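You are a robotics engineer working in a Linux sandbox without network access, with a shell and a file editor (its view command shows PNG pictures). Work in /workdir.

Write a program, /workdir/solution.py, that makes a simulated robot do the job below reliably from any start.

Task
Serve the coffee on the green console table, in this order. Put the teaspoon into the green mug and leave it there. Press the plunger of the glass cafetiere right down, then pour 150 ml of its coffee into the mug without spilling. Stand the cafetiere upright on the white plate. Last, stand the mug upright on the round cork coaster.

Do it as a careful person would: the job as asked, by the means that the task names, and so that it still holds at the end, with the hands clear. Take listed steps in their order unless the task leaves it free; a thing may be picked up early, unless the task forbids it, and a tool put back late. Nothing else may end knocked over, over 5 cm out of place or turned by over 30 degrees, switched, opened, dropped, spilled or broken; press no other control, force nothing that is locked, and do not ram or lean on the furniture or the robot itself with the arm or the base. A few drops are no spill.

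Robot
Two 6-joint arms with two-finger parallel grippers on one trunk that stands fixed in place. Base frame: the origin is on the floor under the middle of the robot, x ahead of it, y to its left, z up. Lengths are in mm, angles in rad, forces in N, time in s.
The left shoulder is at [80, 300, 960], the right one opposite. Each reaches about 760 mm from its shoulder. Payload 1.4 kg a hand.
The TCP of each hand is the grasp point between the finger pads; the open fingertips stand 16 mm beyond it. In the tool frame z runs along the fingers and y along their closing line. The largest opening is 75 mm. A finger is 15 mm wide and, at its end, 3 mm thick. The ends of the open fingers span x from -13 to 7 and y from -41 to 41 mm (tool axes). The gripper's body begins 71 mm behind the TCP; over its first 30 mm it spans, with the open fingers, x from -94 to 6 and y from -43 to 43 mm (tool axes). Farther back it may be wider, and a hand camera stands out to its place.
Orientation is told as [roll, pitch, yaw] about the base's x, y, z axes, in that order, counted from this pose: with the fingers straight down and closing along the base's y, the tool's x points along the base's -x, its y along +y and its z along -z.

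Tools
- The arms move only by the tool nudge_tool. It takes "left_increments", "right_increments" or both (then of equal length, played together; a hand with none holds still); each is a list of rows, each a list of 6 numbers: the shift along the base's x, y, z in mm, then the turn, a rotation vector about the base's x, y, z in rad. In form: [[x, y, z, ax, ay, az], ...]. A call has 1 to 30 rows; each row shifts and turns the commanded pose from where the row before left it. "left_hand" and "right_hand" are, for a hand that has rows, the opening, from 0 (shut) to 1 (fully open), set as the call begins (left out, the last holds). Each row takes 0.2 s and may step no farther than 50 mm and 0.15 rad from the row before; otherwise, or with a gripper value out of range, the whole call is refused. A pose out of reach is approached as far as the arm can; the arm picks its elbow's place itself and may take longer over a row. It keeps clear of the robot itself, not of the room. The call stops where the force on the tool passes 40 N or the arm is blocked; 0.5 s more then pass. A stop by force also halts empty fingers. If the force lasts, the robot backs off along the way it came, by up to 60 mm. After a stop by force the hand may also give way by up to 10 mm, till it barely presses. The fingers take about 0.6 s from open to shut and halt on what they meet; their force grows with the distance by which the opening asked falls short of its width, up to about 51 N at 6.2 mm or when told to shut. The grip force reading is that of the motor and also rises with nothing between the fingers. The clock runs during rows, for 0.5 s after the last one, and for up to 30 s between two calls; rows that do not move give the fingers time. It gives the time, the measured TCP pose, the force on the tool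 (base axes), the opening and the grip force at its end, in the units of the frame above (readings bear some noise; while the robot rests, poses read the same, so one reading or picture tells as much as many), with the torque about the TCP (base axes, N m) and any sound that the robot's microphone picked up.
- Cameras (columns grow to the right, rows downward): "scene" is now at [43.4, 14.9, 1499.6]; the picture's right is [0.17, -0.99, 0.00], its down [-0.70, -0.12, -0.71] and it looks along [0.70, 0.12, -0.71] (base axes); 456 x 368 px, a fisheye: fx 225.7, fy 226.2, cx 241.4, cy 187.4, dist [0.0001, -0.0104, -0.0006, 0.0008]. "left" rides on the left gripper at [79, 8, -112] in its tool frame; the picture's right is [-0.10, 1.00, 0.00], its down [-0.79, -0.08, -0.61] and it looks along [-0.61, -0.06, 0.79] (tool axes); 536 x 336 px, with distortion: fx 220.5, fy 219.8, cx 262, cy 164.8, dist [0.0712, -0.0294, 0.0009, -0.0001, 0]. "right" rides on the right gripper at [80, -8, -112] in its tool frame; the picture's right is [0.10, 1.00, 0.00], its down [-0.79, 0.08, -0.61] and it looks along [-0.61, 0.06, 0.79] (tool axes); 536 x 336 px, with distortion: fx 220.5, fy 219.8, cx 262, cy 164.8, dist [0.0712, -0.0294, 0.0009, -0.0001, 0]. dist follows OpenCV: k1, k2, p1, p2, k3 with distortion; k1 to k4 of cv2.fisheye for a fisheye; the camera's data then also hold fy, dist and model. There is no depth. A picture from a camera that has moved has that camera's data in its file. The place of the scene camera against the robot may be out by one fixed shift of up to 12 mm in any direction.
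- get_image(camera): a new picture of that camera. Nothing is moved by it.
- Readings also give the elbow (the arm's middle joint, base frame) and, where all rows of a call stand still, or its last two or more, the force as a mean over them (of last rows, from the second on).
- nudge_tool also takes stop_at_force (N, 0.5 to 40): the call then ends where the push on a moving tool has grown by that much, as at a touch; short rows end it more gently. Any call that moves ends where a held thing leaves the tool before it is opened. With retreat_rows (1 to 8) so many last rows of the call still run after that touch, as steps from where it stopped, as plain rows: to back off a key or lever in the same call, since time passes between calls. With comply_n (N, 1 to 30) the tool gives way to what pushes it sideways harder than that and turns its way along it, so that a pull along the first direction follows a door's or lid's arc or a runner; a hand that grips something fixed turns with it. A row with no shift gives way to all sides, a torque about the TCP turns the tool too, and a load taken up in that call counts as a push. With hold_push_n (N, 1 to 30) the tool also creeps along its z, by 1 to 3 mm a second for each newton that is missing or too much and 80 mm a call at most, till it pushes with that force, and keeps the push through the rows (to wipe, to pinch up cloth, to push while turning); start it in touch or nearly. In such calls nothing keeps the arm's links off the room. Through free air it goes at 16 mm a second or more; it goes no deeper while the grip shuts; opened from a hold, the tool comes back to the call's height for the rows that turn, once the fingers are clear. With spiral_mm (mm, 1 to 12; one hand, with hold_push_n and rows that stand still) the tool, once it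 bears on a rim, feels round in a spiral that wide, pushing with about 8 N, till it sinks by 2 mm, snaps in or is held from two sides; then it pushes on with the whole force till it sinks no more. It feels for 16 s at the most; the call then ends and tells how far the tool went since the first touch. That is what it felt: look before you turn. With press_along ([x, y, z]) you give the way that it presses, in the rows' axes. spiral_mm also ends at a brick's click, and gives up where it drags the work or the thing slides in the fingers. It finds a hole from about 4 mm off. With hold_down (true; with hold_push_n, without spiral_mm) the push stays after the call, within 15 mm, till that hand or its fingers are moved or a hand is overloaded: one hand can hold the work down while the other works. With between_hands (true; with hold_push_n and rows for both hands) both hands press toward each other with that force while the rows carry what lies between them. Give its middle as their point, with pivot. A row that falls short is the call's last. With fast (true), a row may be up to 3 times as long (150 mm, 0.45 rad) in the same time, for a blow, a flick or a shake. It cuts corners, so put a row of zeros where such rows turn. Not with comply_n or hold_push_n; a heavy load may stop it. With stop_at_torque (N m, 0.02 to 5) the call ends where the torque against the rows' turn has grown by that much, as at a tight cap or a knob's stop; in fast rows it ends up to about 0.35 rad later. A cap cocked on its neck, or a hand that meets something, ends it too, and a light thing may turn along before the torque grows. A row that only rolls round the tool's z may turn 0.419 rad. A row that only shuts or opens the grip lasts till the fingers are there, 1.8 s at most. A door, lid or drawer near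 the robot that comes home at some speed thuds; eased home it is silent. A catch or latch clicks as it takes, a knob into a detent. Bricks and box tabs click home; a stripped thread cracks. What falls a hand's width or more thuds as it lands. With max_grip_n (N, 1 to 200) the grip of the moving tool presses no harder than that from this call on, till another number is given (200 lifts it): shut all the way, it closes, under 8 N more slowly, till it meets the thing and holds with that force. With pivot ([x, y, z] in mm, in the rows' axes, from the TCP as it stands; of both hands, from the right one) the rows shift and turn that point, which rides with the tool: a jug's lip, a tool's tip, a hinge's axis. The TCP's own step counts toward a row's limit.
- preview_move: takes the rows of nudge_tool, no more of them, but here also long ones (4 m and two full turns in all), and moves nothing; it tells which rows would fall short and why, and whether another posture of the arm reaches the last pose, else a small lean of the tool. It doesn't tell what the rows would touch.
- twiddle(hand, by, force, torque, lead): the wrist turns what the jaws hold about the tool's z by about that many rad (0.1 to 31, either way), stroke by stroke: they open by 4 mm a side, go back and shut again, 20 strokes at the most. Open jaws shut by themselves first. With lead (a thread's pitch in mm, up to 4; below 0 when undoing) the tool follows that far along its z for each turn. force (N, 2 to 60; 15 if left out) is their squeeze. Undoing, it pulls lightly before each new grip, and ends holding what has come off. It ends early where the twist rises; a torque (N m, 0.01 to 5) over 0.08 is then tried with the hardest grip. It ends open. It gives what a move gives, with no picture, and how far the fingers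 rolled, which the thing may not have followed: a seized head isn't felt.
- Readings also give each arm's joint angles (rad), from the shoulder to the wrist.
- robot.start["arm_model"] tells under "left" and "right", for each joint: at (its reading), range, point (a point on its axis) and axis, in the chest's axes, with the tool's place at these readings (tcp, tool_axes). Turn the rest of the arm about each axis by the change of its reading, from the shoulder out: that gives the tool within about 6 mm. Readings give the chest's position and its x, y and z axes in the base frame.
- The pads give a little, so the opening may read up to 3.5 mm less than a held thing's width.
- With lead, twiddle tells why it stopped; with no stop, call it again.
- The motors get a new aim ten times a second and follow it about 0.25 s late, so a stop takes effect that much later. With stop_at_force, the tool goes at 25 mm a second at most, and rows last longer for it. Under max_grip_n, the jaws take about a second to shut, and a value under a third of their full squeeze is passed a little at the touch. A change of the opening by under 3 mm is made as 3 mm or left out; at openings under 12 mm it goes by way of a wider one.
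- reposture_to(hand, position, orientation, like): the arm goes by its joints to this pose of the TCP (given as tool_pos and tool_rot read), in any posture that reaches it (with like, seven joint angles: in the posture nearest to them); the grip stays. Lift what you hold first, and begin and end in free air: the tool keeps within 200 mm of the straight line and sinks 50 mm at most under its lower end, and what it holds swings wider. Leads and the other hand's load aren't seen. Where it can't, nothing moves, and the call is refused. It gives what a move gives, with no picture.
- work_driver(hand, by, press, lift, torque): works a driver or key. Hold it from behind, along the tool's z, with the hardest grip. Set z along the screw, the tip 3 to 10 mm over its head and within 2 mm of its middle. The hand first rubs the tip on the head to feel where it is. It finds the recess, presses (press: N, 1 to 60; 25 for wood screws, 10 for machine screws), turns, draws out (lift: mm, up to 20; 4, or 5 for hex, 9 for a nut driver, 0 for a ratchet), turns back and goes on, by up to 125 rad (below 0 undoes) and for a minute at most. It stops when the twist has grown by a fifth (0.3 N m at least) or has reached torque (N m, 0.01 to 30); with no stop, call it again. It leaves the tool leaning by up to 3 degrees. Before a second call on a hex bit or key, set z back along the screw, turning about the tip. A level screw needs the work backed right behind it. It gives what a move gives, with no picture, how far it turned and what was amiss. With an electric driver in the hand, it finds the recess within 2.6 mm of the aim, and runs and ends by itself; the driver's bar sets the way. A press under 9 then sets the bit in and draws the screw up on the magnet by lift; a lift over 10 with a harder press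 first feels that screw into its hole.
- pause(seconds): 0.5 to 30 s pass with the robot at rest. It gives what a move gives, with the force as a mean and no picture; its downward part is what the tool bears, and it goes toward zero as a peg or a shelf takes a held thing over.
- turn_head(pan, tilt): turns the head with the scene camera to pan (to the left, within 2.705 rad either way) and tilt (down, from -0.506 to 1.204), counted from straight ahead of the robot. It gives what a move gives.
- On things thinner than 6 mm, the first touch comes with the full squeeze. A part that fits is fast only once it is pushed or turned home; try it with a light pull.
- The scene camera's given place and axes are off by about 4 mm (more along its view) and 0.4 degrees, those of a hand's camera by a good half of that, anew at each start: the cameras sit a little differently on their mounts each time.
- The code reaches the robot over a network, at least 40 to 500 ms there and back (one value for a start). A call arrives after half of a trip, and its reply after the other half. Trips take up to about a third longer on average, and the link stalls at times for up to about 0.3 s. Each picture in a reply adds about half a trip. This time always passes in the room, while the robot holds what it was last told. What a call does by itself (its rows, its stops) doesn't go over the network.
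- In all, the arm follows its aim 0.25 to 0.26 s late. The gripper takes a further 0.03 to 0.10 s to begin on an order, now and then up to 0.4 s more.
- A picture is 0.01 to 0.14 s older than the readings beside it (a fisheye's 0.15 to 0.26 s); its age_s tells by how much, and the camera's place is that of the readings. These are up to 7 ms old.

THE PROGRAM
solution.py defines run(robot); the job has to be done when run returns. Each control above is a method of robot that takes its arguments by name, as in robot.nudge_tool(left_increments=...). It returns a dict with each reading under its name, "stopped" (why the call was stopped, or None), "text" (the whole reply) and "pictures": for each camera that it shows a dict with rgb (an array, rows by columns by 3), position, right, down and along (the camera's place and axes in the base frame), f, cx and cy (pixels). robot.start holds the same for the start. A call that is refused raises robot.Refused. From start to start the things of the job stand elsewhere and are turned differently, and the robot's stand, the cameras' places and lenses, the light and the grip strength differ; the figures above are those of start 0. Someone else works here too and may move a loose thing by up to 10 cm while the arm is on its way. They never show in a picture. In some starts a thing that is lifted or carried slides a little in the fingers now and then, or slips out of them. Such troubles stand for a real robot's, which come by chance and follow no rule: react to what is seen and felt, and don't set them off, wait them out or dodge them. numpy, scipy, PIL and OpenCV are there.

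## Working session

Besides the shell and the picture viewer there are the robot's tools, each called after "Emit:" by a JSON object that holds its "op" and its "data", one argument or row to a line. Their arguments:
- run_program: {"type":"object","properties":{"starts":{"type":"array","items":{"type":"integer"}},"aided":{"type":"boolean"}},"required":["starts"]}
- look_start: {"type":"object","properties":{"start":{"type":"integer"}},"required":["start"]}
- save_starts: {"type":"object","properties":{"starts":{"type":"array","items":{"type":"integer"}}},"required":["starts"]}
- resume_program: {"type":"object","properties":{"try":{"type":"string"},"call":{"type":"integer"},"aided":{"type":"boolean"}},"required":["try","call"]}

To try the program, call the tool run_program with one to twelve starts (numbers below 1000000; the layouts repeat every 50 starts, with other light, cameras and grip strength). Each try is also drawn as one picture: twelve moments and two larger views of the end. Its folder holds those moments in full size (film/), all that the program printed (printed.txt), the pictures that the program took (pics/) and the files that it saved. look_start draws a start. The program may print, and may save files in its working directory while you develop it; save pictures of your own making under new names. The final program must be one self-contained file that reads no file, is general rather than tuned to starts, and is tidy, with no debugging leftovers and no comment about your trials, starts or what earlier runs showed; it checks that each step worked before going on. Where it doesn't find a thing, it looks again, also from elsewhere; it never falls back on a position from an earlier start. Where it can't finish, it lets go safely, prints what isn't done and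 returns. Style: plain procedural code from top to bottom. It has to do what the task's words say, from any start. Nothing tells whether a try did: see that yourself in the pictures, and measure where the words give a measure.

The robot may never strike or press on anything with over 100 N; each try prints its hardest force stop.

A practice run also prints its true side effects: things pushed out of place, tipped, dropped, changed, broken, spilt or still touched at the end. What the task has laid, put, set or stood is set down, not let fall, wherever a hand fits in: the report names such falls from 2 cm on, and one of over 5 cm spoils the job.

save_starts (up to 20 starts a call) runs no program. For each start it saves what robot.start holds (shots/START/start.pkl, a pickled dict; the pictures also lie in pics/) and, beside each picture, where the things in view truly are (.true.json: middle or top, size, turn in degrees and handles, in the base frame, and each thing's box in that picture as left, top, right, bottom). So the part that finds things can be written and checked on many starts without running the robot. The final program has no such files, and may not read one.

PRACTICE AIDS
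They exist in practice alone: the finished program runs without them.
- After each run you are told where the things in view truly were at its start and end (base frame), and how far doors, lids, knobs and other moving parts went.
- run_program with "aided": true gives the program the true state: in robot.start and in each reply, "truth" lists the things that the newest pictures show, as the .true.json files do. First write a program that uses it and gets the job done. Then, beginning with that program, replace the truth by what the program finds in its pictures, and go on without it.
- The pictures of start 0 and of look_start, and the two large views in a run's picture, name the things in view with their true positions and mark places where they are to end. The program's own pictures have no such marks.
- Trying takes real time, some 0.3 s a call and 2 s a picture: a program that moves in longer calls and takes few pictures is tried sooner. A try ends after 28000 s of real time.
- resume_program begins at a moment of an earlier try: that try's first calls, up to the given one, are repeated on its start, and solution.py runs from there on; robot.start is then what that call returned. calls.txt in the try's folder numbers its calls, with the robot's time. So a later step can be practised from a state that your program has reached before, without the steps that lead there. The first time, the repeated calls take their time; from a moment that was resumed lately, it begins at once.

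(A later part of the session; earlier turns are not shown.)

```bash
cd /workdir; cat src/p4.py
```

```text
# ---------------------------------------------------------------- looking

CAMERAS = ("scene", "left", "right")
MATS = {"plate": "pot", "coaster": "mug"}       # and what is to stand on them
MAT_TOP, MAT_REACH = 6.0, {"plate": 160.0, "coaster": 60.0}


def take(s, camera):
    return make_view(s, camera, s.robot.get_image(camera=camera)["pictures"][camera])


def floor_at(s, spot):
    """The height of what a thing would stand on at a spot."""
    return TABLE + MAT_TOP * any(length(spot[:2] - place(s, mat)[:2]) < 38 for mat in s.known.intersection(MATS))


def frame_at(s, spot, lift=0.0):
    return np.r_[spot[:2], floor_at(s, spot) + lift], spin(UP * spot[2])


def level_stances(s, name):
    """(middle, reach, height, slant) of where and how a thing may stand: on the table, or on its plate or coaster."""
    return [((540, 0), (220, 540), TABLE, LEVEL)] + [(place(s, mat), (40, 40), TABLE + MAT_TOP, LEVEL)
                                                     for mat in MATS if MATS[mat] == name and ("scene", mat) in s.seen]


def leaning_stances(s):
    """The same for the cafetiere, should it have slid onto the plate's rim."""
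    return [(place(s, "plate") + out * way, (45, 45), TABLE + height, spin(lean * DEG * np.cross(UP, way)))
            for out, height, lean in ((65, 13, -8), (120, 4, 5), (120, 11, 12))
            for way in toward(np.arange(8) * np.pi / 4)]


def best_stance(s, views, name, stances):
    """(evidence, spot, height, slant) of the stance in which a thing shows best."""
    finds = []
    for middle, reach, s.base[name], s.slant[name] in stances:
        spot = search(s, views, name, middle, reach)
        finds.append((scores(s, views, name, outline(s, name), spot[None])[0], spot, s.base[name], s.slant[name]))
    return max(finds, key=lambda find: find[0])


def locate(s, views, name):
    """Search the whole table for a thing. A plate or coaster that does not show may be covered by what stands on it."""
    s.known.discard(name)
    covered = (name in MATS and ("scene", name) in s.seen
               and length((place(s, MATS[name]) - place(s, name))[:2]) < MAT_REACH[name])
    find = best_stance(s, views, name, level_stances(s, name))
    if name == "pot" and s.poured and find[0] < 30:
        leaning = best_stance(s, views, name, leaning_stances(s))
        find = leaning if leaning[0] > 1.2 * find[0] else find
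    evidence, spot, s.base[name], s.slant[name] = find
    if support(s, views, name, spot) > ENOUGH_SUPPORT[name] and evidence > ENOUGH_EVIDENCE[name]:
        if name in BODY and s.slant[name] is LEVEL:
            s.base[name] = floor_at(s, spot)
        s.x[SLOT[name]] = spot
        forget(s, name)
    elif not covered:
        return
    s.known.add(name)


def has_gone(s, views, name, share):
    """Whether these views show a thing's place, but only this share of the contrast that it had there before."""
    found = np.hstack([contrasts(s, view, name, outline(s, name), s.x[None, SLOT[name]]) for view in views])[0]
    before = np.hstack([s.seen[view.name, name] for view in views])
    shown = np.isfinite(found + before)
    enough = before[shown].sum() > max(3.0, 0.3 * np.nansum(s.seen["scene", name]))
    return enough and found[shown].sum() < share * before[shown].sum()


def find_clutter(s, view):
    """The x of the table's front edge, and tall cylinders for whatever stands where its bare wood ends at the back."""
    camera, xs, ys = camera_pose(view, s.x), np.arange(280, 921, 5.0), np.arange(-680, 680, 5.0)
    points = np.stack(np.broadcast_arrays(xs, ys[:, None], TABLE), -1)
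    wood = sample(view, WOOD, project(view, camera, points))
    table, other = wood > 0.5, wood < 0.5
    for x, y, radius, top, _ in (part for name in s.known for part in cylinders(name, s.x[SLOT[name]], s.knob)):
        local, eye = points - [x, y, 0], camera[0] - [x, y, 0]
        table |= length(local[..., :2]) < radius + 10
        other &= ~table & ~behind_cylinder(local, eye, radius + 10, top + 10)
    front, (right, left) = np.argmax(table.mean(0) > 0.4), np.flatnonzero(table.sum(1) > 30)[[0, -1]]
    other = grey_opening(other, (7, 7))
    other[:, :front + 8] = other[:right + 4] = other[left - 3:] = False
    foot = np.where(other.any(1), xs[np.argmax(other, 1)], xs[-1])
    foot = grey_opening(foot, 101).reshape(-1, 8).min(1)        # it goes on where the things hide it
    if len(s.clutter):
        foot = np.minimum(foot, s.clutter[:, 0] - 35)
    return xs[front], np.array([(x + 35, y, 35, TABLE + 240, 0) for x, y in zip(foot, ys[4::8])])


def at_rest(s, hand):
    return length(true_pose(s, hand)[0] - rest_pose(hand)[0]) < 40


def rest(s, hand):
    if not at_rest(s, hand):
        travel(s, hand, rest_pose(hand), gap=0)


def survey(s):
    """With both hands out of the way, find the things that have been handled, have gone or are not known yet."""
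    wanted = [name for name in THINGS if name != "spoon" or s.lean is None]
    for pan in (0.0, 0.25, -0.25):
        for hand in SIDE:
            if pan > 0:
                travel(s, hand, peering_pose(hand))
            else:
                rest(s, hand)
        if pan != s.pan:
            s.reading, s.pan = s.robot.turn_head(pan=pan, tilt=0.8), pan
        s.views = views = [take(s, camera) for camera in CAMERAS]
        s.known -= {name for name in s.known if name in s.handled or (pan == 0 and has_gone(s, views, name, 0.7))}
        s.handled, lost = set(), [name for name in wanted if name not in s.known]
        for name in lost:
            if name in ("mug", "plate", "coaster"):     # plain to see, so they can first set the cameras right
                locate(s, views[:1], name)
        cov = s.cov
        for view in views:
            refine(s, view, sorted(s.known))
        s.cov = cov                                     # the same pictures are used again, and count once
        for name in lost:
            if name in ("mug", "pot", "spoon") or name not in s.known:
                locate(s, views, name)
        for view in views + s.first_views:
            refine(s, view, sorted(s.known))
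        s.first_views = []
        for view, name in product(views, s.known):
            s.seen[view.name, name] = contrasts(s, view, name, outline(s, name), s.x[None, SLOT[name]])[0]
        if s.known.issuperset(wanted):
            s.front, s.clutter = find_clutter(s, views[0])
            break
    for hand in SIDE:
        rest(s, hand)
    return s.known.issuperset(THINGS[:4])


def undisturbed(s):
    """Whether the cameras that have not moved since the survey still show the things where they were."""
    views = [take(s, camera) for camera in CAMERAS if camera == "scene" or at_rest(s, camera)]
    for name in sorted(s.known):
        found_again = length(place(s, name) - s.missed.get(name, 0)) < 10       # then it was only hidden
        if has_gone(s, views, name, 0.4) and not found_again:
            s.missed[name] = place(s, name)
            return False
    return True


def has_moved(s, name):
    """Whether a thing clearly shows better somewhere near its place than there; if so, that becomes its place."""
    views, old = [take(s, camera) for camera in CAMERAS], s.x[SLOT[name]].copy()
    new = search(s, views, name, old, (115, 115))
    before, now = scores(s, views, name, outline(s, name), np.array([old, new]))
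    if length((new - old)[:2]) < 15 or now < before + 3 or support(s, views, name, new) < ENOUGH_SUPPORT[name]:
        return False
    s.x[SLOT[name]] = new
    forget(s, name)
    return True


def measure(s, view, name):
    """Set the estimate by a close picture of a thing. False if that does not show it where it was."""
    before = s.x, s.cov
    for joints, strictness in ((0.4 * DEG, 1.0), (1.8 * DEG, 1.4)):
        doubt(s, view.name, [joints] * 6)
        doubt(s, name, [2.5, 2.5, 3 * DEG])
        refine(s, view, sorted(s.known))
        if support(s, [view], name, s.x[SLOT[name]]) > strictness * ENOUGH_SUPPORT[name]:
            return True
        s.x, s.cov = before
    s.handled.add(name)
    return False


def bare_table(s, middle, radius):
    """Whether the last survey showed bare wood round a place, as far as the things let it be seen."""
    camera = camera_pose(s.views[0], s.x)
    points = np.r_[middle[:2], TABLE] + np.vstack([r * radius * toward(np.arange(12) * np.pi / 6) for r in (0.5, 1.0)])
    wood = sample(s.views[0], WOOD, project(s.views[0], camera, points))
    return np.mean(np.nan_to_num(wood) + hidden_by_others(s, None, points, camera[0]) > 0.5) > 0.85


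def ease(hand, poses, solids, gap, room=15.0, load=(0.0, UP), other=None):
    """1 if the arm takes all these poses with joint range and room to spare, falling to 0 where either runs out."""
    joints = [joints_for(hand, pose) for pose in poses]
    spare = min(joint_margin(q) for q in joints) / 0.2
    if spare > 0 and load[0]:
        spare = min(spare, 0.5 + min(joint_margin(q + sag(hand, q, *load)) for q in joints) / 0.1)
    if spare <= 0:
        return spare
    other = RESTING_ARM[other_hand(hand)] if other is None else other
    return min(1.0, spare, min(clearance(hand, q, solids, other, gap) for q in joints) / room)


def close_in(s, hand, name, grip, standoffs, gap):
    """Come up to a grip (in the thing's frame), measuring the thing from each standoff (a shift of that grip)."""
    for i, shift in enumerate(standoffs):
        pose = compose(thing_pose(s, name), shifted(grip, shift))
        stopped = slide(s, hand, pose, 15) if i else travel(s, hand, pose, gap)
        if stopped or not undisturbed(s) or not measure(s, take(s, hand), name):
            return False
    return True


def drawn_back(hand, pose, retreat):
    """A pose shifted in the tool's axes, and turned toward the arm's line as far as the joints' range calls for."""
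    point = pose[0] + pose[1] @ retreat
    off_line = wrap(bearing(point - shoulder(hand)) - bearing(pose[1][:, 2]))
    ends = [(point, spin(UP * share * off_line) @ pose[1]) for share in np.linspace(0, 0.4, 9)]
    return next((end for end in ends if joint_margin(joints_for(hand, end)) > 0), ends[0])


def let_go(s, hand, gap, retreat):
    """Open the fingers and draw the hand back by a shift in the tool's axes."""
    arm = s.arm[hand]
    s.handled |= {s.held} - {None}
    s.held, arm.balls = None, NO_BALLS
    follow(s, hand, [arm.goal if pose_error(s, hand) < 25 else true_pose(s, hand)], [0.0])
    set_fingers(s, hand, gap)
    clear = drawn_back(hand, arm.goal, retreat)
    if slide(s, hand, clear, 15):
        rest(s, other_hand(hand))
        slide(s, hand, clear, 15)


# ---------------------------------------------------------------- looking into the mug

MUG_FLOOR, MUG_BORE = 9.5, 38.8


def peeping_pose(s, best_sight, other=None):
    """A pose in which the left hand, rolled on its side, has its camera look into the mug along about this bearing."""
    mug, solids, view, best = place(s, "mug"), obstacles(s), s.views[1], (-np.inf, None)
    rim = mug + circle(50, 100, GREEN, 12)[:, :3]
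    sights, pitches = np.arange(-70, 21, 10) * DEG, np.arange(18, 43, 6) * DEG
    for sight, out, pitch, rise in product(sights, (125, 145, 170), pitches, (1.6, 1.3)):
        axes = aim(sight - 31 * DEG, pitch, -np.pi / 2)
        pose = mug - out * toward(sight) + (65 + rise * out) * UP - axes @ s.mount["left"][0], axes
        merit = 2 * min(pitch, 0.6) + rise - abs(sight - best_sight) - out / 100
        camera = compose(pose, view.mount)
        if merit + 3 > best[0] and np.isfinite(sample(view, LIGHT, project(view, camera, rim))).all():
            spare = ease("left", [pose], solids, 0, 30, other=other)
            if spare > 0.2 and merit + 3 * spare > best[0]:
                best = (merit + 3 * spare, pose)
    return best[1]


def mug_in_view(s, view):
    """The mug's origin as its rim shows in a close picture; None if that does not show."""
    shift, strength = find_part(s, view, "mug", rim_outline(48), thing_pose(s, "mug"), 4.0)
    return place(s, "mug") + shift if strength > 0.27 else None


def light_in_mug(s, view, mug, points):
    """The brightness at points in or over the mug (from its origin); NaN where its wall hides them."""
    camera = camera_pose(view, s.x)
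    eye = camera[0] - mug
    at_rim = points + (eye - points) * np.maximum(100 - points[..., 2:], 0) / (eye[2] - points[..., 2:])
    shows = (points[..., 2] > 100) | (length(at_rim[..., :2]) < 38)
    return np.where(shows, sample(view, LIGHT, project(view, camera, mug + points)), np.nan)


def spoon_lean(s, view, mug):
    """The bearing at which the spoon's stem covers the green rim; None if it does not show.

    It shows as a pale streak across the opening or, on the near side, by a gap in the rim where it was put.
    """
    camera, leans = camera_pose(view, s.x), np.arange(-180, 180, 3) * DEG

    def on_rings(shade, radii, shift=0.0):
        return sample(view, shade, project(view, camera, mug + 100 * UP + radii[:, None, None] * toward(leans) + shift))

    radii, steps = np.arange(2, 34, 1.5), 3 * toward(np.arange(4) * np.pi / 4)[:, None, None]
    beside = on_rings(LIGHT, radii, steps) + on_rings(LIGHT, radii, -steps)
    streak = np.nan_to_num(2 * on_rings(LIGHT, radii) - beside).max(0)
    green = on_rings(GREEN, np.arange(40.0, 43.0)).mean(0)
    covered = np.nan_to_num(1 - green / (np.nanmedian(green) + 1e-3))
    if np.sort(streak.ravel())[-30:].mean() > 0.42:
        by_rim = np.minimum(streak[-3:].mean(0), 0.4)
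        return leans[np.argmax(covered * np.max([np.roll(by_rim, k) * (1 - abs(k) / 12) for k in range(-7, 8)], 0))]
    covered *= (toward(leans) @ (camera[0] - mug) > 0) & (np.abs(wrap(leans - yaw(s, "mug") - s.put_at)) < 35 * DEG)
    return leans[np.argmax(covered)] if covered.max() > 0.7 else None


def coffee_in_mug(s, view, mug):
    """The ml in the mug, by the height at which its far inner wall turns from dark to pale."""
    heights = np.arange(MUG_FLOOR - 4, 85, 0.5)
    spokes = toward(bearing(mug - camera_pose(view, s.x)[0]) + np.linspace(-45, 45, 31) * DEG)
    light = np.ma.masked_invalid(light_in_mug(s, view, mug, MUG_BORE * spokes + heights[:, None, None] * UP))
    rises, shade = light[12:] - light[:-12], np.ma.median(light, 1).filled(0)
    rise = np.ma.median(rises, 1).filled(0) * (rises.count(1) > 10)
    darkness = shade[-1] - shade[:-12]
    peak = np.argmax(rise * (darkness > 0.6))
    volumes = np.pi * MUG_BORE ** 2 * (heights[6:-6] - MUG_FLOOR) / 1000
    if rise[peak] * darkness[peak] < (0.19 if volumes[peak] < s.poured + 60 else 0.3):      # a leap needs a clear edge
        return 0.0
    near = np.maximum(rise - 0.7 * rise[peak], 0) * (np.abs(np.arange(len(rise)) - peak) < 10)
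    return near @ volumes / near.sum()


def peep(s, sight, other=None):
    """Look into the mug and note how full it is and how the spoon leans. Whether the mug shows."""
    pose = peeping_pose(s, sight, other)
    if pose is None or travel(s, "left", pose, 0):
        return False
    view = take(s, "left")
    mug = mug_in_view(s, view) if measure(s, view, "mug") else None
    if mug is None:
        return False
    lean, s.poured, s.peeped = spoon_lean(s, view, mug), coffee_in_mug(s, view, mug), mug
    if lean is not None:
        s.lean = lean - yaw(s, "mug")
    return True


# ---------------------------------------------------------------- the spoon

SPOON_GAP, DIP_DEPTH = 26.0, 112.0
SPOON_TIP = np.array([22.0, 0.0, 9.0])


def spoon_grip(flip, slant, cant, at_end):
    """A pinch on the stem, or on its very end; unflipped, the bowl is on the side of the hand's camera."""
    axes = spin(EX * cant) @ spin(EY * slant) @ spin(EX * np.pi) @ spin(UP * np.pi * flip)
    along = -101 if at_end else min(-86 + (abs(cant) + 0.4 * abs(slant)) / DEG, -64)        # the stem is arched
    pinch = along * EX + 5 * abs(np.sin(slant)) * UP
    return pinch - axes @ [1, 0, 16], axes


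def spoon_standoff(grip):
    return 30 * grip[1][:, 0] - 35 * grip[1][:, 2] + 15 * UP


def pinch_ease(hand, frame, grip, solids):
    poses = [compose(frame, shifted(grip, shift)) for shift in (0 * UP, 25 * UP, spoon_standoff(grip))]
    return ease(hand, poses, solids, SPOON_GAP)


def spoon_grips(slants, cants, at_end=False):
    """(cost, hand, grip) for pinches with these slants and cants in degrees; the plain one is the safest."""
    return [((slant / 40) ** 2 + (cant / 16) ** 2, hand, spoon_grip(flip, slant * DEG, cant * DEG, at_end))
            for hand, flip, slant, cant in product(SIDE, (0, 1), slants, cants)]


def spoon_picks(s):
    """The (cost, hand, grip) that can take the spoon, the handiest first."""
    solids, frame, found = obstacles(s, ["spoon"]), thing_pose(s, "spoon"), []
    for cost, hand, grip in spoon_grips(range(-40, 41, 10), range(-18, 19, 6)):
        spare = pinch_ease(hand, frame, grip, solids)
        if spare > 0.15:
            found.append((cost + 1 - spare, hand, grip))
    return by_cost(found)


def spoon_dip(s, hand, grip):
    """(cost, pose): the tool pose that stands the spoon in the mug, leaning away from the robot or to its left."""
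    mug, balls, best = place(s, "mug"), hand_balls(SPOON_GAP), (np.inf, None)
    solids, rim = obstacles(s, ["mug", "spoon"]), np.array(cylinders("mug", s.x[SLOT["mug"]]))
    for lean, tilt, twirl in product(range(-60, 121, 15), (18, 11), range(0, 360, 15)):
        axes = spin(UP * lean * DEG) @ spin(EY * (90 + tilt) * DEG) @ spin(EX * twirl * DEG)
        tcp, tool = compose((mug - 10 * toward(lean * DEG) + 12 * UP - axes @ SPOON_TIP, axes), grip)
        cost = ((lean - 15) / 70) ** 2 + (18 - tilt) / 14
        if cost > best[0] or joint_margin(joints_for(hand, (tcp, tool))) < 0:
            continue
        lift = max(0, 3 - room_around(np.c_[tcp + balls[:, :3] @ tool.T, balls[:, 3]], rim))
        pose, cost = (tcp + lift * UP, tool), cost + (lift / 8) ** 2
        if lift < 14 and cost < best[0]:
            spare = ease(hand, [pose, shifted(pose, DIP_DEPTH * UP)], solids, SPOON_GAP)
            if spare > 0.15 and cost + 2 * (1 - spare) < best[0]:
                best = (cost + 2 * (1 - spare), pose)
    return best


def best_pick(s, picks):
    """(cost, hand, grip) of the pick after which the spoon goes into the mug most easily."""
    best = (np.inf, None, None)
    for cost, hand, grip in picks:
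        if cost < best[0]:
            best = by_cost([best, (cost + spoon_dip(s, hand, grip)[0], hand, grip)])[0]
    return best


def best_relay(s, picks):
    """(cost, hand, grip, frame): by which pick and where to lay the spoon, so that it is easy to take for the mug."""
    solids, now, spots = obstacles(s, ["spoon"]), s.x[SLOT["spoon"]], []
    dips = by_cost((cost + spoon_dip(s, hand, grip)[0], hand, grip)
                   for cost, hand, grip in spoon_grips((-20, 0, 20), [0]))
    for x, y, angle in product(range(390, 661, 30), range(-300, 401, 35), np.arange(-180, 180, 20) * DEG):
        frame = (np.array([x, y, TABLE]), spin(UP * angle))
        along, outlook = frame[0] + np.outer([10, -30, -70, -110], frame[1][:, 0]), 9.0      # where no grip will do
        if room_around(np.c_[along, [30] * 4], solids) > 0:
            for cost, hand, grip in dips:
                spare = pinch_ease(hand, frame, grip, solids) if cost < outlook else 0
                outlook = min(outlook, cost + 2 * (1 - spare)) if spare > 0.3 else outlook
            spots.append((length(frame[0][:2] - now[:2]) / 300 + abs(wrap(angle - now[2])) / 5 + outlook, frame, along))
    best = (np.inf, None, None, None)
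    for cost, frame, along in by_cost(spots):
        if picks and cost + picks[0][0] < best[0] and all(bare_table(s, point - 20 * EX, 40) for point in along):
            for own, hand, grip in picks[:60]:
                if cost + own < best[0] and pinch_ease(hand, frame, grip, solids) > 0.3:
                    best = (cost + own, hand, grip, frame)
    return best


def holds_spoon(s, hand):
    if finger_gap(s, hand) > 0.5:
        return True
    let_go(s, hand, SPOON_GAP, -40 * UP)
    return False


def pinch_spoon(s, hand, grip):
    """Pinch the stem with the fingertips on the table. Whether they have it."""
    if not close_in(s, hand, "spoon", grip, [spoon_standoff(grip)], SPOON_GAP):
        return False
    pose = compose(thing_pose(s, "spoon"), grip)
    slide(s, hand, shifted(pose, 16 * UP), 15)
    settle(s, hand)
    slide(s, hand, shifted(pose, -10 * UP), 5)
    set_fingers(s, hand, 0)
    s.known.discard("spoon")
    along = np.outer([-110, -50, -25, 0], EX) + 7 * UP
    s.held, s.arm[hand].balls = "spoon", np.c_[(along - grip[0]) @ grip[1], [8, 10, 10, 22]]
    return holds_spoon(s, hand)


def pick_spoon(s, hand, grip):
    """Pinch the stem and lift it a little. Whether the hand has it."""
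    if not pinch_spoon(s, hand, grip):
        return False
    slide(s, hand, shifted(compose(thing_pose(s, "spoon"), grip), 25 * UP), 10)
    return holds_spoon(s, hand)


def draw_spoon(s):
    """Draw a spoon that lies too far off nearer along the table, by the end of its stem. False if no hand can."""
    solids, frame, plans = obstacles(s, ["spoon"]), thing_pose(s, "spoon"), []
    shifts, beyond = [-far * frame[1][:, 0] for far in range(0, 141, 20)], frame[0] - 150 * frame[1][:, 0]
    shifts = list(takewhile(lambda shift: shift[0] <= 0 and bare_table(s, beyond + shift, 20), shifts))
    for cost, hand, grip in spoon_grips(range(-50, 51, 10), range(-12, 13, 6), True):
        eases = (pinch_ease(hand, shifted(frame, shift), grip, solids) for shift in shifts)
        eases = list(takewhile(lambda spare: spare > 0.15, eases))
        if len(eases) > 1:
            plans.append((cost + 1 - min(eases) - 0.2 * len(eases), (hand, grip, shifts[len(eases) - 1])))
    if not plans:
        return False
    hand, grip, shift = cheapest(plans)[1]
    if pinch_spoon(s, hand, grip):
        pose = compose(thing_pose(s, "spoon"), grip)
        follow(s, hand, [shifted(pose, -2 * UP)] + line(pose, shifted(pose, shift), 10))
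        let_go(s, hand, SPOON_GAP, -50 * UP)
    return True


def lay_spoon(s, hand, grip, frame):
    """Lay the spoon that the hand holds down in a frame or, if the way there is barred, back where it lay."""
    for pose in (compose(frame, grip), compose(thing_pose(s, "spoon"), grip)):
        stopped = travel(s, hand, shifted(pose, 30 * UP))
        if not holds_spoon(s, hand):
            return
        if not stopped:
            slide(s, hand, shifted(pose, -3 * UP), 8)
            break
    let_go(s, hand, SPOON_GAP, -50 * UP)


def dip_spoon(s, hand, grip):
    """Stand the spoon that the hand holds in the mug; if the hand cannot get there, lay the spoon down again."""
    for _ in range(3):
        pose = spoon_dip(s, hand, grip)[1]
        if pose is None:
            break
        stopped = travel(s, hand, shifted(pose, DIP_DEPTH * UP))
        if not holds_spoon(s, hand):
            return
        if not (has_moved(s, "mug") or stopped):
            slide(s, hand, pose, 12)
            settle(s, hand, 4)
            s.put_at = bearing(-compose(pose, inverse(grip))[1][:, 0]) - yaw(s, "mug")
            let_go(s, hand, SPOON_GAP, 15 * pose[1][2] - 70 * UP)
            return
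    lay_spoon(s, hand, grip, best_relay(s, [(0.0, hand, grip)])[3] or thing_pose(s, "spoon"))


def spoon_into_mug(s):
    """One attempt at standing the spoon in the mug, or at laying it or moving the mug so that the next attempt can."""
    if "spoon" in s.known:
        picks = spoon_picks(s)
        if not (picks and picks[0][0] < 1.2 + s.detours) and draw_spoon(s):
            return False
        cost, hand, grip = best_pick(s, picks)
        relay = best_relay(s, picks) if cost > 3.5 else (np.inf,)
        if relay[0] + 1.0 + s.detours < min(cost, 10.0):
            if pick_spoon(s, *relay[1:3]):
                s.detours += 1
                lay_spoon(s, *relay[1:])
            return False
        if cost > 5.0 + 3 * s.detours:
            s.detours, stem = s.detours + 1, place(s, "spoon") - 70 * toward(yaw(s, "spoon"))
            move_mug(s, best_mug_move(s, [(stem[0] - back, stem[1], 70, TABLE + 100, 0) for back in (0, 70)]))
            return False
        if not pick_spoon(s, hand, grip):
            return False
        dip_spoon(s, hand, grip)
        rest(s, "right")
    return any(peep(s, sight) and s.lean is not None for sight in (-20 * DEG, -60 * DEG))
```

```bash
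cd /workdir; cat src/p5.py src/p9.py
```

```text
# ---------------------------------------------------------------- the plunger

KNOB_GAP = 52.0
KNOB_RETREAT = np.array([0.0, 0.0, -70.0])
POT_GAP = 41.0
POT_GRIP = (np.array([95.0, 11.0, 72.0]), aim(90 * DEG, 18 * DEG))      # from the side, one finger inside the handle
STEEP_POT_GRIP = (np.array([95.0, 3.0, 72.0]), aim(90 * DEG, 27 * DEG))     # keeps the hand's camera above the plate
POT_STANDOFFS = [np.array([0.0, -95.0, 20.0]), np.array([0.0, -45.0, 4.0])]
POT_CENTRE = np.array([3.0, 0.0, 75.0])
POT_LOAD = (8.7, (POT_CENTRE - POT_GRIP[0]) @ POT_GRIP[1])


def knob_pose(s, height, heading, pitch):
    """The tool on the knob. Fingers that point upward to reach it come level as it sinks toward the lid."""
    return place(s, "pot") + (height + 2) * UP, aim(heading, max(pitch, (2 - 0.2 * (height - KNOB_DOWN)) * DEG))


def knob_ease(s, hand, heading, pitch, pot_yaw):
    """How easily the hand comes up to the knob this way and takes it down, with the cafetiere turned so."""
    middle = place(s, "pot")[:2]
    handle, body = cylinders("pot", np.r_[middle, pot_yaw])[3:], [*middle, 50, TABLE + 182, 0]
    solids = np.vstack([obstacles(s, ["pot"]), handle, body])
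    poses = [knob_pose(s, height, heading, pitch) for height in np.unique(np.linspace(s.knob, KNOB_DOWN, 3))]
    return ease(hand, poses + [shifted(poses[0], poses[0][1] @ KNOB_RETREAT)], solids, KNOB_GAP)


def knob_ways(s):
    """For each hand and pitch, a run of headings from which it might take the knob."""
    for hand, pitch in product(SIDE, np.array([16, 8, 24, 0, -10, -22]) * DEG):
        if pitch >= 0 or s.knob > KNOB_DOWN:
            yield hand, pitch, bearing(place(s, "pot") - shoulder(hand)) + np.arange(-70, 71, 10) * DEG


def knob_height(s, views):
    heights = np.arange(KNOB_DOWN - 4, KNOB_UP + 5, 2.0)
    return heights[np.argmax([scores(s, views, "pot", knob_outline(h), s.x[None, SLOT["pot"]])[0] for h in heights])]


def take_knob(s, hand, height, heading, pitch):
    grip = compose(inverse(thing_pose(s, "pot")), knob_pose(s, height, heading, pitch))
    if not close_in(s, hand, "pot", grip, [grip[1] @ KNOB_RETREAT], KNOB_GAP):
        return False
    slide(s, hand, knob_pose(s, height, heading, pitch), 15)
    settle(s, hand)
    if 17 < set_fingers(s, hand, 0) < 30:
        return True
    s.handled.add("pot")
    let_go(s, hand, KNOB_GAP, KNOB_RETREAT)
    return False


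def push_home(s, hand, heading, pitch):
    """Take the knob down, pushing harder step by step till it sinks no more. Gives how far it went."""
    arm, top = s.arm[hand], true_pose(s, hand)[0][2]
    poses = [knob_pose(s, height, heading, pitch) for height in np.linspace(s.knob, KNOB_DOWN, 21)[1:]]
    arm.centre, bottom = np.zeros(3), poses[-1]
    follow(s, hand, poses, -np.minimum(np.arange(len(poses)) + 1.0, 3.0))
    for push in np.arange(5.0, 24.0, 2.0):
        height = true_pose(s, hand)[0][2]
        stopped = follow(s, hand, [bottom] * 5, [0.5 - push] + [-push] * 4)
        now = true_pose(s, hand)[0][2]
        if (stopped or height - now < 1.5) and now < bottom[0][2] + 10:
            break
    sunk = top - true_pose(s, hand)[0][2]
    follow(s, hand, [bottom] * 2, [arm.weight / 2, 0.0])
    return sunk


def press_plunger(s):
    """One attempt at pressing the plunger right down."""
    plans = [(0.2 * abs(heading - headings.mean()) - knob_ease(s, hand, heading, pitch, yaw(s, "pot")),
              (hand, heading, pitch)) for hand, pitch, headings in knob_ways(s) for heading in headings]
    hand, heading, pitch = cheapest(plans)[1]
    if not take_knob(s, hand, s.knob, heading, pitch):
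        return False
    sunk = push_home(s, hand, heading, pitch)
    felt_home = s.knob - sunk < KNOB_DOWN + 6 or sunk < 5
    s.knob = max(KNOB_DOWN, s.knob - sunk)
    let_go(s, hand, KNOB_GAP, KNOB_RETREAT)
    s.knob = knob_height(s, [take(s, hand)])
    if s.knob < KNOB_DOWN + (15 if felt_home else 4):       # half hidden by the lid, it seems higher than it is
        s.knob = KNOB_DOWN
    s.handled.add("pot")
    return s.knob == KNOB_DOWN


def pot_grip(s):
    by_plate = length((place(s, "pot") - place(s, "plate"))[:2]) < 260
    return STEEP_POT_GRIP if by_plate and s.poured > ENOUGH_ML else POT_GRIP


def pot_grip_ease(s, pot_yaw, spots=None):
    """How easily the right hand could take the cafetiere by its handle and lift it, were it turned so."""
    frame, solids = (place(s, "pot"), spin(UP * pot_yaw)), obstacles(s, ["pot"], spots)
    poses = [compose(frame, shifted(pot_grip(s), shift)) for shift in POT_STANDOFFS + [0 * UP]]
    lifted = shifted(poses[-1], 25 * UP)
    return min(ease("right", poses, solids, POT_GAP, 10), ease("right", [lifted], solids, 12, 10, POT_LOAD))


def best_twist(s, spots=None):
    """(cost, angle): by how much the cafetiere should be turned on the spot so that its handle can be taken."""
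    now, middle, solids, best = yaw(s, "pot"), place(s, "pot"), obstacles(s, ["pot"], spots), (np.inf, 0.0)
    spare = pot_grip_ease(s, now, spots)
    if spare > 0.5 and abs(wrap(now + 90 * DEG)) < 60 * DEG:
        return 1 - spare, 0.0

    def handle_room(angle):
        handle = np.array(cylinders("pot", np.r_[middle[:2], angle])[3:])
        return room_around(np.c_[handle[:, :2], handle[:, 4] + handle[:, 2] + middle[2] - TABLE, handle[:, 2]], solids)

    for goal, sense in product(np.arange(-140, -39, 10) * DEG, (1, -1)):
        angle, spare = sense * ((sense * (goal - now)) % (2 * np.pi)), pot_grip_ease(s, goal, spots)
        cost = 0.5 + abs(angle) / 4 + 2 * (1 - spare) + (goal + 95 * DEG) ** 2
        if spare > 0.1 and cost < best[0]:
            rooms = [handle_room(a) for a in now + np.linspace(0, angle, 2 + int(abs(angle) / 0.15))]
            if min(rooms) > min(6, rooms[0] - 2):
                best = (cost, angle)
    return best


def twist_pot(s, angle):
    """Turn the cafetiere on the spot by its pressed knob, in one stroke toward this angle."""
    best = (-np.inf, None)
    for hand, pitch, headings in knob_ways(s):
        headings = headings[::int(np.sign(angle))]
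        for i, first in enumerate(headings[:-1]):
            spare = 1.0
            for heading in headings[i:i + 9]:
                stroke = np.clip(heading - first, -abs(angle), abs(angle))
                spare = min(spare, knob_ease(s, hand, first + stroke, pitch, yaw(s, "pot") + stroke))
                if spare < 0.3:
                    break
                merit = abs(stroke) + 0.4 * spare - 0.1 * abs(first + stroke / 2 - headings.mean())
                if merit > best[0] and stroke:
                    best = (merit, (hand, pitch, first, stroke))
                if abs(stroke) >= abs(angle):
                    break
    if best[1] is None:
        return
    hand, pitch, first, stroke = best[1]
    if take_knob(s, hand, KNOB_DOWN - 5, first, pitch):
        slide(s, hand, knob_pose(s, KNOB_DOWN - 6, first + stroke, pitch), turn=0.07)
        s.x[SLOT["pot"]][2] += stroke
        let_go(s, hand, KNOB_GAP, KNOB_RETREAT)
        s.handled.add("pot")


# ---------------------------------------------------------------- carrying

MUG_GAP = 36.0
MUG_RETREAT = np.array([-15.0, 0.0, -65.0])
LETTING_GO = {"mug": (MUG_GAP, MUG_RETREAT), "pot": (POT_GAP, POT_STANDOFFS[0] @ POT_GRIP[1])}
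HELD_GAP = {"mug": (2.0, 12.0), "pot": (7.0, 17.0)}
DROOP = {"mug": 0.5, "pot": 0.045}      # how far a thing tips in the fingers, in rad per N m
EDGE_ROOM = {"mug": 50.0, "pot": 85.0}      # from the table's front edge, for a thing that may hang askew
LIFT = {"mug": 20.0, "pot": 26.0, "coaster": 22.0, "plate": 42.0}       # to carry a thing, or to bring it over one
POT_FRAMEWORK = [upright(resample(POT_HANDLE[4:], 8)), 48 * toward(np.linspace(10, -75, 8) * DEG) + 24 * UP,
                 48 * toward(-45 * DEG) + np.outer([15, 70, 130], UP)]      # handle, lower ring and a strap


def hold(s, hand, name, grip, weight, centre):
    """Note that a hand has gripped a thing, whose weight (at a centre in its frame) will tip it in the fingers."""
    arm, torque = s.arm[hand], weight * np.cross(UP, centre - grip[0]) / 1000
    s.held, s.slant[name], arm.home, arm.planned = name, LEVEL, s.x[SLOT[name]].copy(), grip
    arm.load, arm.centre, arm.slid = weight, (centre - grip[0]) @ grip[1], False
    arm.grip, arm.squeeze = (grip[0], spin(-DROOP[name] * torque) @ grip[1]), s.reading[hand + "_gripper_force"]


def still_holds(s, hand):
    return HELD_GAP[s.held][0] < finger_gap(s, hand) < HELD_GAP[s.held][1]


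def holds_tight(s, hand):
    return still_holds(s, hand) and s.reading[hand + "_gripper_force"] > 0.7 * s.arm[hand].squeeze


def held_frame(s, hand):
    return compose(true_pose(s, hand), inverse(s.arm[hand].grip))


def spot_of(frame):
    return np.r_[frame[0][:2], bearing(frame[1][:, 1]) - np.pi / 2]


def mug_slid(s, hand):
    """See by the hand's camera how the mug hangs in the fingers, and allow for that. Gives how far it slid."""
    arm, view, tcp = s.arm[hand], take(s, hand), true_pose(s, hand)[0]
    arm.grip = arm.planned[0], arm.grip[1]
    camera, (origin, axes) = camera_pose(view, s.x), held_frame(s, hand)

    def layout(step):
        turn = spin(6 * DEG * step[3:])
        return camera, [(tcp + 4.0 * step[:3] + turn @ (origin - tcp), turn @ axes)]

    step = fit(s, view, {"mug": mug_outline()}, layout, 6)[0]
    shift = np.clip((origin - layout(step)[1][0][0]) @ axes, -25, 25)
    arm.grip = shifted(arm.grip, shift)
    return shift[2]


def edge_directions(view):
    """For each pixel the direction of its edge, the same whichever side is the brighter."""
    down, across = np.nan_to_num(np.gradient(cv2.GaussianBlur(view.shades[LIGHT], (0, 0), 1.5)))
    return np.stack([across ** 2 - down ** 2, 2 * across * down]) / (across ** 2 + down ** 2 + 0.03 ** 2)


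def pot_unmoved(s, hand):
    """Whether the hand's camera shows the cafetiere's framework where it was at the last look."""
    arm = s.arm[hand]
    before, arm.view = arm.view, take(s, hand)
    camera, mask = compose(arm.planned, before.mount), np.zeros(before.shades.shape[1:], np.float32)
    cv2.polylines(mask, [np.int32(project(before, camera, part)) for part in POT_FRAMEWORK], False, 1, 44)
    old, new = (np.dstack(edge_directions(view) * mask).astype(np.float32) for view in (before, arm.view))
    same_background = length(camera_pose(before, s.x)[0] - camera_pose(arm.view, s.x)[0]) < 20
    return cv2.matchTemplate(new, old[6:-6, 6:-6], cv2.TM_CCORR_NORMED).max() > (0.4 if same_background else 0.3)


def sits_firmly(s, hand):
    """Whether the held thing is still where it was gripped. Pictures that deny it grip after grip are not believed."""
    unmoved = mug_slid(s, hand) < 8 and finger_gap(s, hand) > 4 if s.held == "mug" else pot_unmoved(s, hand)
    s.arm[hand].slid |= not unmoved and s.regrips < 5
    return not s.arm[hand].slid


def haul(s, hand, frames, creeping=False):
    """Lead the held thing through frames, taking up its weight first. False if the arm or the grip gives way."""
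    if not still_holds(s, hand):
        return False
    arm, weights = s.arm[hand], None
    poses = [compose(frame, arm.grip) for frame in frames]
    if not arm.weight:
        poses = [between_poses(arm.goal, poses[0], share) for share in (0.1, 0.25, 0.45, 0.7)] + poses
        weights = arm.load * np.minimum(np.arange(1, len(poses) + 1) / 4, 1)
    stopped = follow(s, hand, poses, weights, creeping)
    s.x[SLOT[s.held]], s.base[s.held] = spot_of(held_frame(s, hand)), held_frame(s, hand)[0][2]
    arm.slid |= bool(stopped) or pose_error(s, hand) > 45 or not holds_tight(s, hand)
    return not arm.slid


def low_way(s, hand, end, lift):
    """The frames of the roomiest way to take the held thing to a spot, just above the table; None if none is clear."""
    solids, other, best = obstacles(s, [s.held]), balls_now(s, other_hand(hand)), (-22.0, None)
    start = s.x[SLOT[s.held]]
    end = np.r_[end[:2], start[2] + wrap(end[2] - start[2])]
    aside = np.cross(UP, unit((end - start) * [1, 1, 0]))
    for offset, share in product((0, 40, -40, 80, -80, 120, -120, 170, -170), (0.5, 0.2, 0.8)):
        via = start + [share, share, 1] * (end - start) + offset * aside
        if offset and not bare_table(s, via, 35):
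            continue
        spots = resample(np.array([start, via, end]) * [1, 1, 150], 15) / [1, 1, 150]
        frames = [(np.r_[spot[:2], TABLE + lift], spin(UP * spot[2])) for spot in spots]
        rooms = np.array([min(room_beside(s.held, spot, lift - 10, solids), spot[0] - s.front - 40,
                              room_around(other - [0, 0, lift, 0], np.array(cylinders(s.held, spot, s.knob))),
                              25 * ease(hand, [compose(frame, s.arm[hand].grip)], solids, 12, 25, other=other))
                          for spot, frame in zip(spots, frames)])
        room = np.min(rooms - np.minimum(20, np.minimum(rooms[0], rooms[-1])))
        if room > best[0]:
            best = (room, frames)
        if room > -2:
            break
    return best[1]


def legs_of(s, hand, way):
    """The way cut where the grip is to be checked: before passing over anything and, with the cafetiere, often after.

    There is no halt where the load bends the wrist so far that the call might end as blocked.
    """
    arm, solids = s.arm[hand], obstacles(s, [s.held])
    clear = len(list(takewhile(lambda frame: room_beside(s.held, spot_of(frame), 0, solids) > 8, way)))
    if clear == len(way):
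        return [way]
    load = arm.load, arm.centre
    bearable = [i for i, frame in enumerate(way[:-1]) if give(hand, compose(frame, arm.grip), load) < 66]
    halts = [i for i in bearable if i < max(clear, 1)][-1:]
    for i in bearable:
        if s.held == "pot" and i >= clear and all(length(way[i][0] - way[halt][0]) > 30 for halt in halts):
            halts.append(i)
    return [way[first + 1:last + 1] for first, last in zip([-1] + halts, halts + [len(way)])]


def carry(s, hand, end, lift):
    """Take the held thing to just above a spot, checking the grip on the way. Whether it got there."""
    way = end is not None and low_way(s, hand, end, lift)
    if not way:
        return False
    legs = legs_of(s, hand, way)
    for i, leg in enumerate(legs):
        checked = s.held == "pot" or i + 1 < len(legs)
        if not haul(s, hand, leg) or checked and not sits_firmly(s, hand):
            return False
    settle(s, hand, 3)
    s.arm[hand].slid |= not holds_tight(s, hand)
    return not s.arm[hand].slid


def set_down(s, hand, spot):
    """Lower the held thing onto the spot below it and let that take its weight over."""
    if s.held == "mug":
        mug_slid(s, hand)
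    arm, frame = s.arm[hand], frame_at(s, spot)
    low, standing = compose(frame, arm.grip), compose(frame, (arm.grip[0], arm.planned[1]))
    above = shifted(low, max(8.0, arm.goal[0][2] - low[0][2] - 10) * UP)
    down, shares = line(arm.goal, above, 7) + line(above, low, 7), np.array([0.2, 0.4, 0.6, 0.8, 1.0, 1.0])
    poses = down + [between_poses(low, standing, share) for share in shares]
    follow(s, hand, poses, [arm.weight] * len(down) + list(arm.weight * (1 - shares)))
    s.x[SLOT[s.held]], s.base[s.held], arm.weight = spot, frame[0][2], 0.0


def release(s, hand):
    """Let go of the held thing. If it is still in the air, stand it down first: here, or else where it came from."""
    arm, name = s.arm[hand], s.held
    s.regrips = s.regrips + 1 if arm.slid else 0
    if arm.weight and still_holds(s, hand):
        here = s.x[SLOT[name]].copy()
        if name == "pot" and arm.slid:      # till its foot touched something; lifted again, it would hang askew
            arm.grip = shifted(arm.grip, np.clip(0.6 * (s.base[name] - TABLE), 0, 25) * UP)
        elif room_beside(name, here, 20 * (floor_at(s, here) > TABLE), obstacles(s, [name])) < 0:
            haul(s, hand, low_way(s, hand, arm.home, LIFT["plate"]) or [frame_at(s, here, LIFT[name])])
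        if still_holds(s, hand):
            x, y, angle = s.x[SLOT[name]]
            set_down(s, hand, np.array([max(x, s.front + EDGE_ROOM[name]), y, angle]))
    let_go(s, hand, *LETTING_GO[name])


def stand_on(s, hand, name, plan):
    """Take the held thing to the plate or the coaster and stand it there, at the spot that a plan gives."""
    for _ in range(2):
        spot = plan()
        if not carry(s, hand, spot, LIFT[name]):
            break
        if not has_moved(s, name):
            set_down(s, hand, spot)
            break
    release(s, hand)


# ---------------------------------------------------------------- moving the mug

def sticking_out(s):
    """The bearings of the mug's handle and of the spoon's stem, in the mug's frame."""
    return np.array([0.0, s.lean or 0.0])


def mug_grips(s):
    """(cost, grip) for the pinches on the mug's rim with which the left hand can take it."""
    frame, solids, found = thing_pose(s, "mug"), obstacles(s, ["mug"]), []
    natural = bearing(frame[0] - shoulder("left")) - yaw(s, "mug")
    for offset, side, pitch in product(np.arange(-60, 61, 15) * DEG, (1, -1), np.array([48, 35, 60, 24]) * DEG):
        where = natural + offset + side * np.pi / 2
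        grip = 40.5 * toward(where) + 92 * UP, aim(natural + offset, pitch)
        behind = wrap(sticking_out(s) - where) * side       # the fingers come in from this side
        crowded = np.max(ramp(np.abs(behind - 10 * DEG), 75 * DEG, 45 * DEG))
        poses = [compose(frame, shifted(grip, shift)) for shift in (0 * UP, grip[1] @ MUG_RETREAT)]
        spare = ease("left", poses, solids, MUG_GAP)
        if spare > 0.15 and crowded < 1:
            found.append((2 * crowded + 1 - spare + (offset / 2) ** 2 + abs(pitch - 48 * DEG), grip))
    return by_cost(found)


def mug_move_ease(s, grip, spot):
    """How easily the left hand could stand the mug at a spot with this grip."""
    frame, solids = frame_at(s, spot), obstacles(s, ["mug", "coaster"])
    poses = [compose(frame, shifted(grip, shift)) for shift in (0 * UP, grip[1] @ MUG_RETREAT)]
    return min(ease("left", poses, solids, MUG_GAP), room_beside("mug", spot, 0, solids) / 15)


def lift_mug(s, grip):
    """Take the mug by its rim and lift it a little. Whether the left hand has it."""
    if not close_in(s, "left", "mug", grip, [grip[1] @ MUG_RETREAT + 15 * UP], MUG_GAP):
        return False
    origin, axes = frame = thing_pose(s, "mug")
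    slide(s, "left", compose(frame, shifted(grip, -25 * grip[1][:, 2])), 15)
    settle(s, "left", 3.5)
    slide(s, "left", compose(frame, grip), 9)
    settle(s, "left", 4, 1)
    set_fingers(s, "left", 0)
    hold(s, "left", "mug", grip, 3.4 + 0.0098 * s.poured, np.array([3.0, 0.0, 45.0]))
    if haul(s, "left", [(np.r_[origin[:2], TABLE + LIFT["mug"]], axes)]):
        settle(s, "left", 5, 1)
        return True
    release(s, "left")
    return False


def best_mug_move(s, keep_off=()):
    """(cost, grip, spot) for standing the mug where it can be filled and lets the cafetiere be taken."""
    now, grips, solids, spots = s.x[SLOT["mug"]], mug_grips(s)[:16], np.vstack([obstacles(s, ["mug"]), *keep_off]), []
    for x, y in product(range(400, 626, 25), range(-88, 361, 28)):
        if bare_table(s, np.array([x, y]), 62):
            for turn in np.arange(-90, 91, 30) * DEG:
                spot = np.array([x, y, now[2] + turn])
                room = room_beside("mug", spot, 0, solids)
                if room > 15 and length(spot - now) > 20:
                    spots.append((min(best_pour(s, spot)[0], 9.0) + length(spot[:2] - now[:2]) / 200 + 0.2 * abs(turn)
                                  + ramp(room, 45, 15), spot))
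    best = (np.inf, None, None)
    for cost, spot in by_cost(spots)[:120]:
        if cost < best[0] - 0.5:
            cost_of_move, grip = cheapest((own + 4 * (1 - mug_move_ease(s, grip, spot)), grip) for own, grip in grips)
            if cost_of_move < 4 and cost + cost_of_move < best[0]:
                total = cost + cost_of_move + best_twist(s, {"mug": spot})[0]
                best = (total, grip, spot) if total < best[0] else best
    return best


def move_mug(s, move):
    _, grip, spot = move
    if grip and lift_mug(s, grip):
        if carry(s, "left", spot, LIFT["mug"]):
            set_down(s, "left", spot)
        release(s, "left")


def coaster_spot(s, grip):
    """(cost, spot) for standing the mug on the coaster with this grip."""
    spots = {turn: np.r_[place(s, "coaster")[:2], yaw(s, "mug") + turn] for turn in np.arange(-90, 91, 15) * DEG}
    eases = {turn: mug_move_ease(s, grip, spot) for turn, spot in spots.items()}
    return cheapest((4 * (1 - eases[turn]) + 0.1 * abs(turn), spots[turn]) for turn in spots if eases[turn] > -0.2)


def mug_onto_coaster(s):
    """One attempt at standing the mug on the coaster, unless it stands there."""
    if length(place(s, "coaster")[:2] - place(s, "mug")[:2]) < 14:
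        return True
    grip = cheapest((cost + coaster_spot(s, grip)[0], grip) for cost, grip in mug_grips(s))[1]
    if grip is None:
        move_mug(s, best_mug_move(s))
    elif lift_mug(s, grip):
        stand_on(s, "left", "coaster", lambda: coaster_spot(s, grip)[1])
    return False


# ---------------------------------------------------------------- the job

def begin(robot):
    """The program's state, with both hands raised from the table."""
    start = robot.start
    s = SimpleNamespace(
        robot=robot, reading=start, pan=None, mount={}, arm={},
        x=np.zeros(len(SPREAD)), cov=np.diag(SPREAD ** 2),                          # the estimate and its covariance
        base=dict.fromkeys(THINGS, TABLE), slant=dict.fromkeys(THINGS, LEVEL),      # how the things stand
        front=np.inf, clutter=np.zeros((0, 5)),                                     # the table's free part
        known=set(), handled=set(), seen={}, missed={}, views=[], first_views=[],   # what the cameras have shown
        lean=None, put_at=np.nan, detours=0,                                        # the spoon
        knob=KNOB_UP, peeped=None, poured=0.0, drained=False,                       # the plunger and the coffee
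        held=None, regrips=0)
    for hand in SIDE:
        pose = read_pose(start, hand)
        s.mount[hand] = compose(inverse(pose), camera_as_read(start["pictures"][hand]))
        s.arm[hand] = SimpleNamespace(
            command=pose, goal=pose, trim=np.zeros(6), way=np.zeros(6),             # how it is driven
            weight=0.0, load=0.0, centre=np.zeros(3), balls=NO_BALLS,               # what it bears
            grip=None, planned=None, home=None, view=None, squeeze=0.0, slid=False)
    for hand in SIDE:
        x, y, z = s.arm[hand].goal[0]
        slide(s, hand, (np.array([x - 15, y, max(z, TABLE + 108)]), aim(0, 72 * DEG)), 30)
    s.first_views = [take(s, hand) for hand in SIDE]
    return s


def serve(s):
    """The last step's attempt: it ends only when one look shows the cafetiere and the mug in their places."""
    return pot_onto_plate(s) and mug_onto_coaster(s)


def achieve(s, attempt, tries):
    """Look at the table and make an attempt, again and again till it tells that its step is done."""
    for _ in range(tries):
        if not (survey(s) or survey(s)):
            return False
        if attempt(s):
            return True
    return False


def run(robot):
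    s = begin(robot)
    steps = [(spoon_into_mug, 8, "the teaspoon is not in the mug"),
             (press_plunger, 6, "the plunger is not pressed down"),
             (pour_coffee, 14, "the 150 ml are not poured"),
             (pot_onto_plate, 8, "the cafetiere is not on the plate"),
             (serve, 8, "the mug is not on the coaster")]
    for i, (attempt, tries, _) in enumerate(steps):
        if not achieve(s, attempt, tries):
            print("Not done: " + "; ".join(step[2] for step in steps[i:]) + ".")
            break
    for hand in SIDE:
        rest(s, hand)
```

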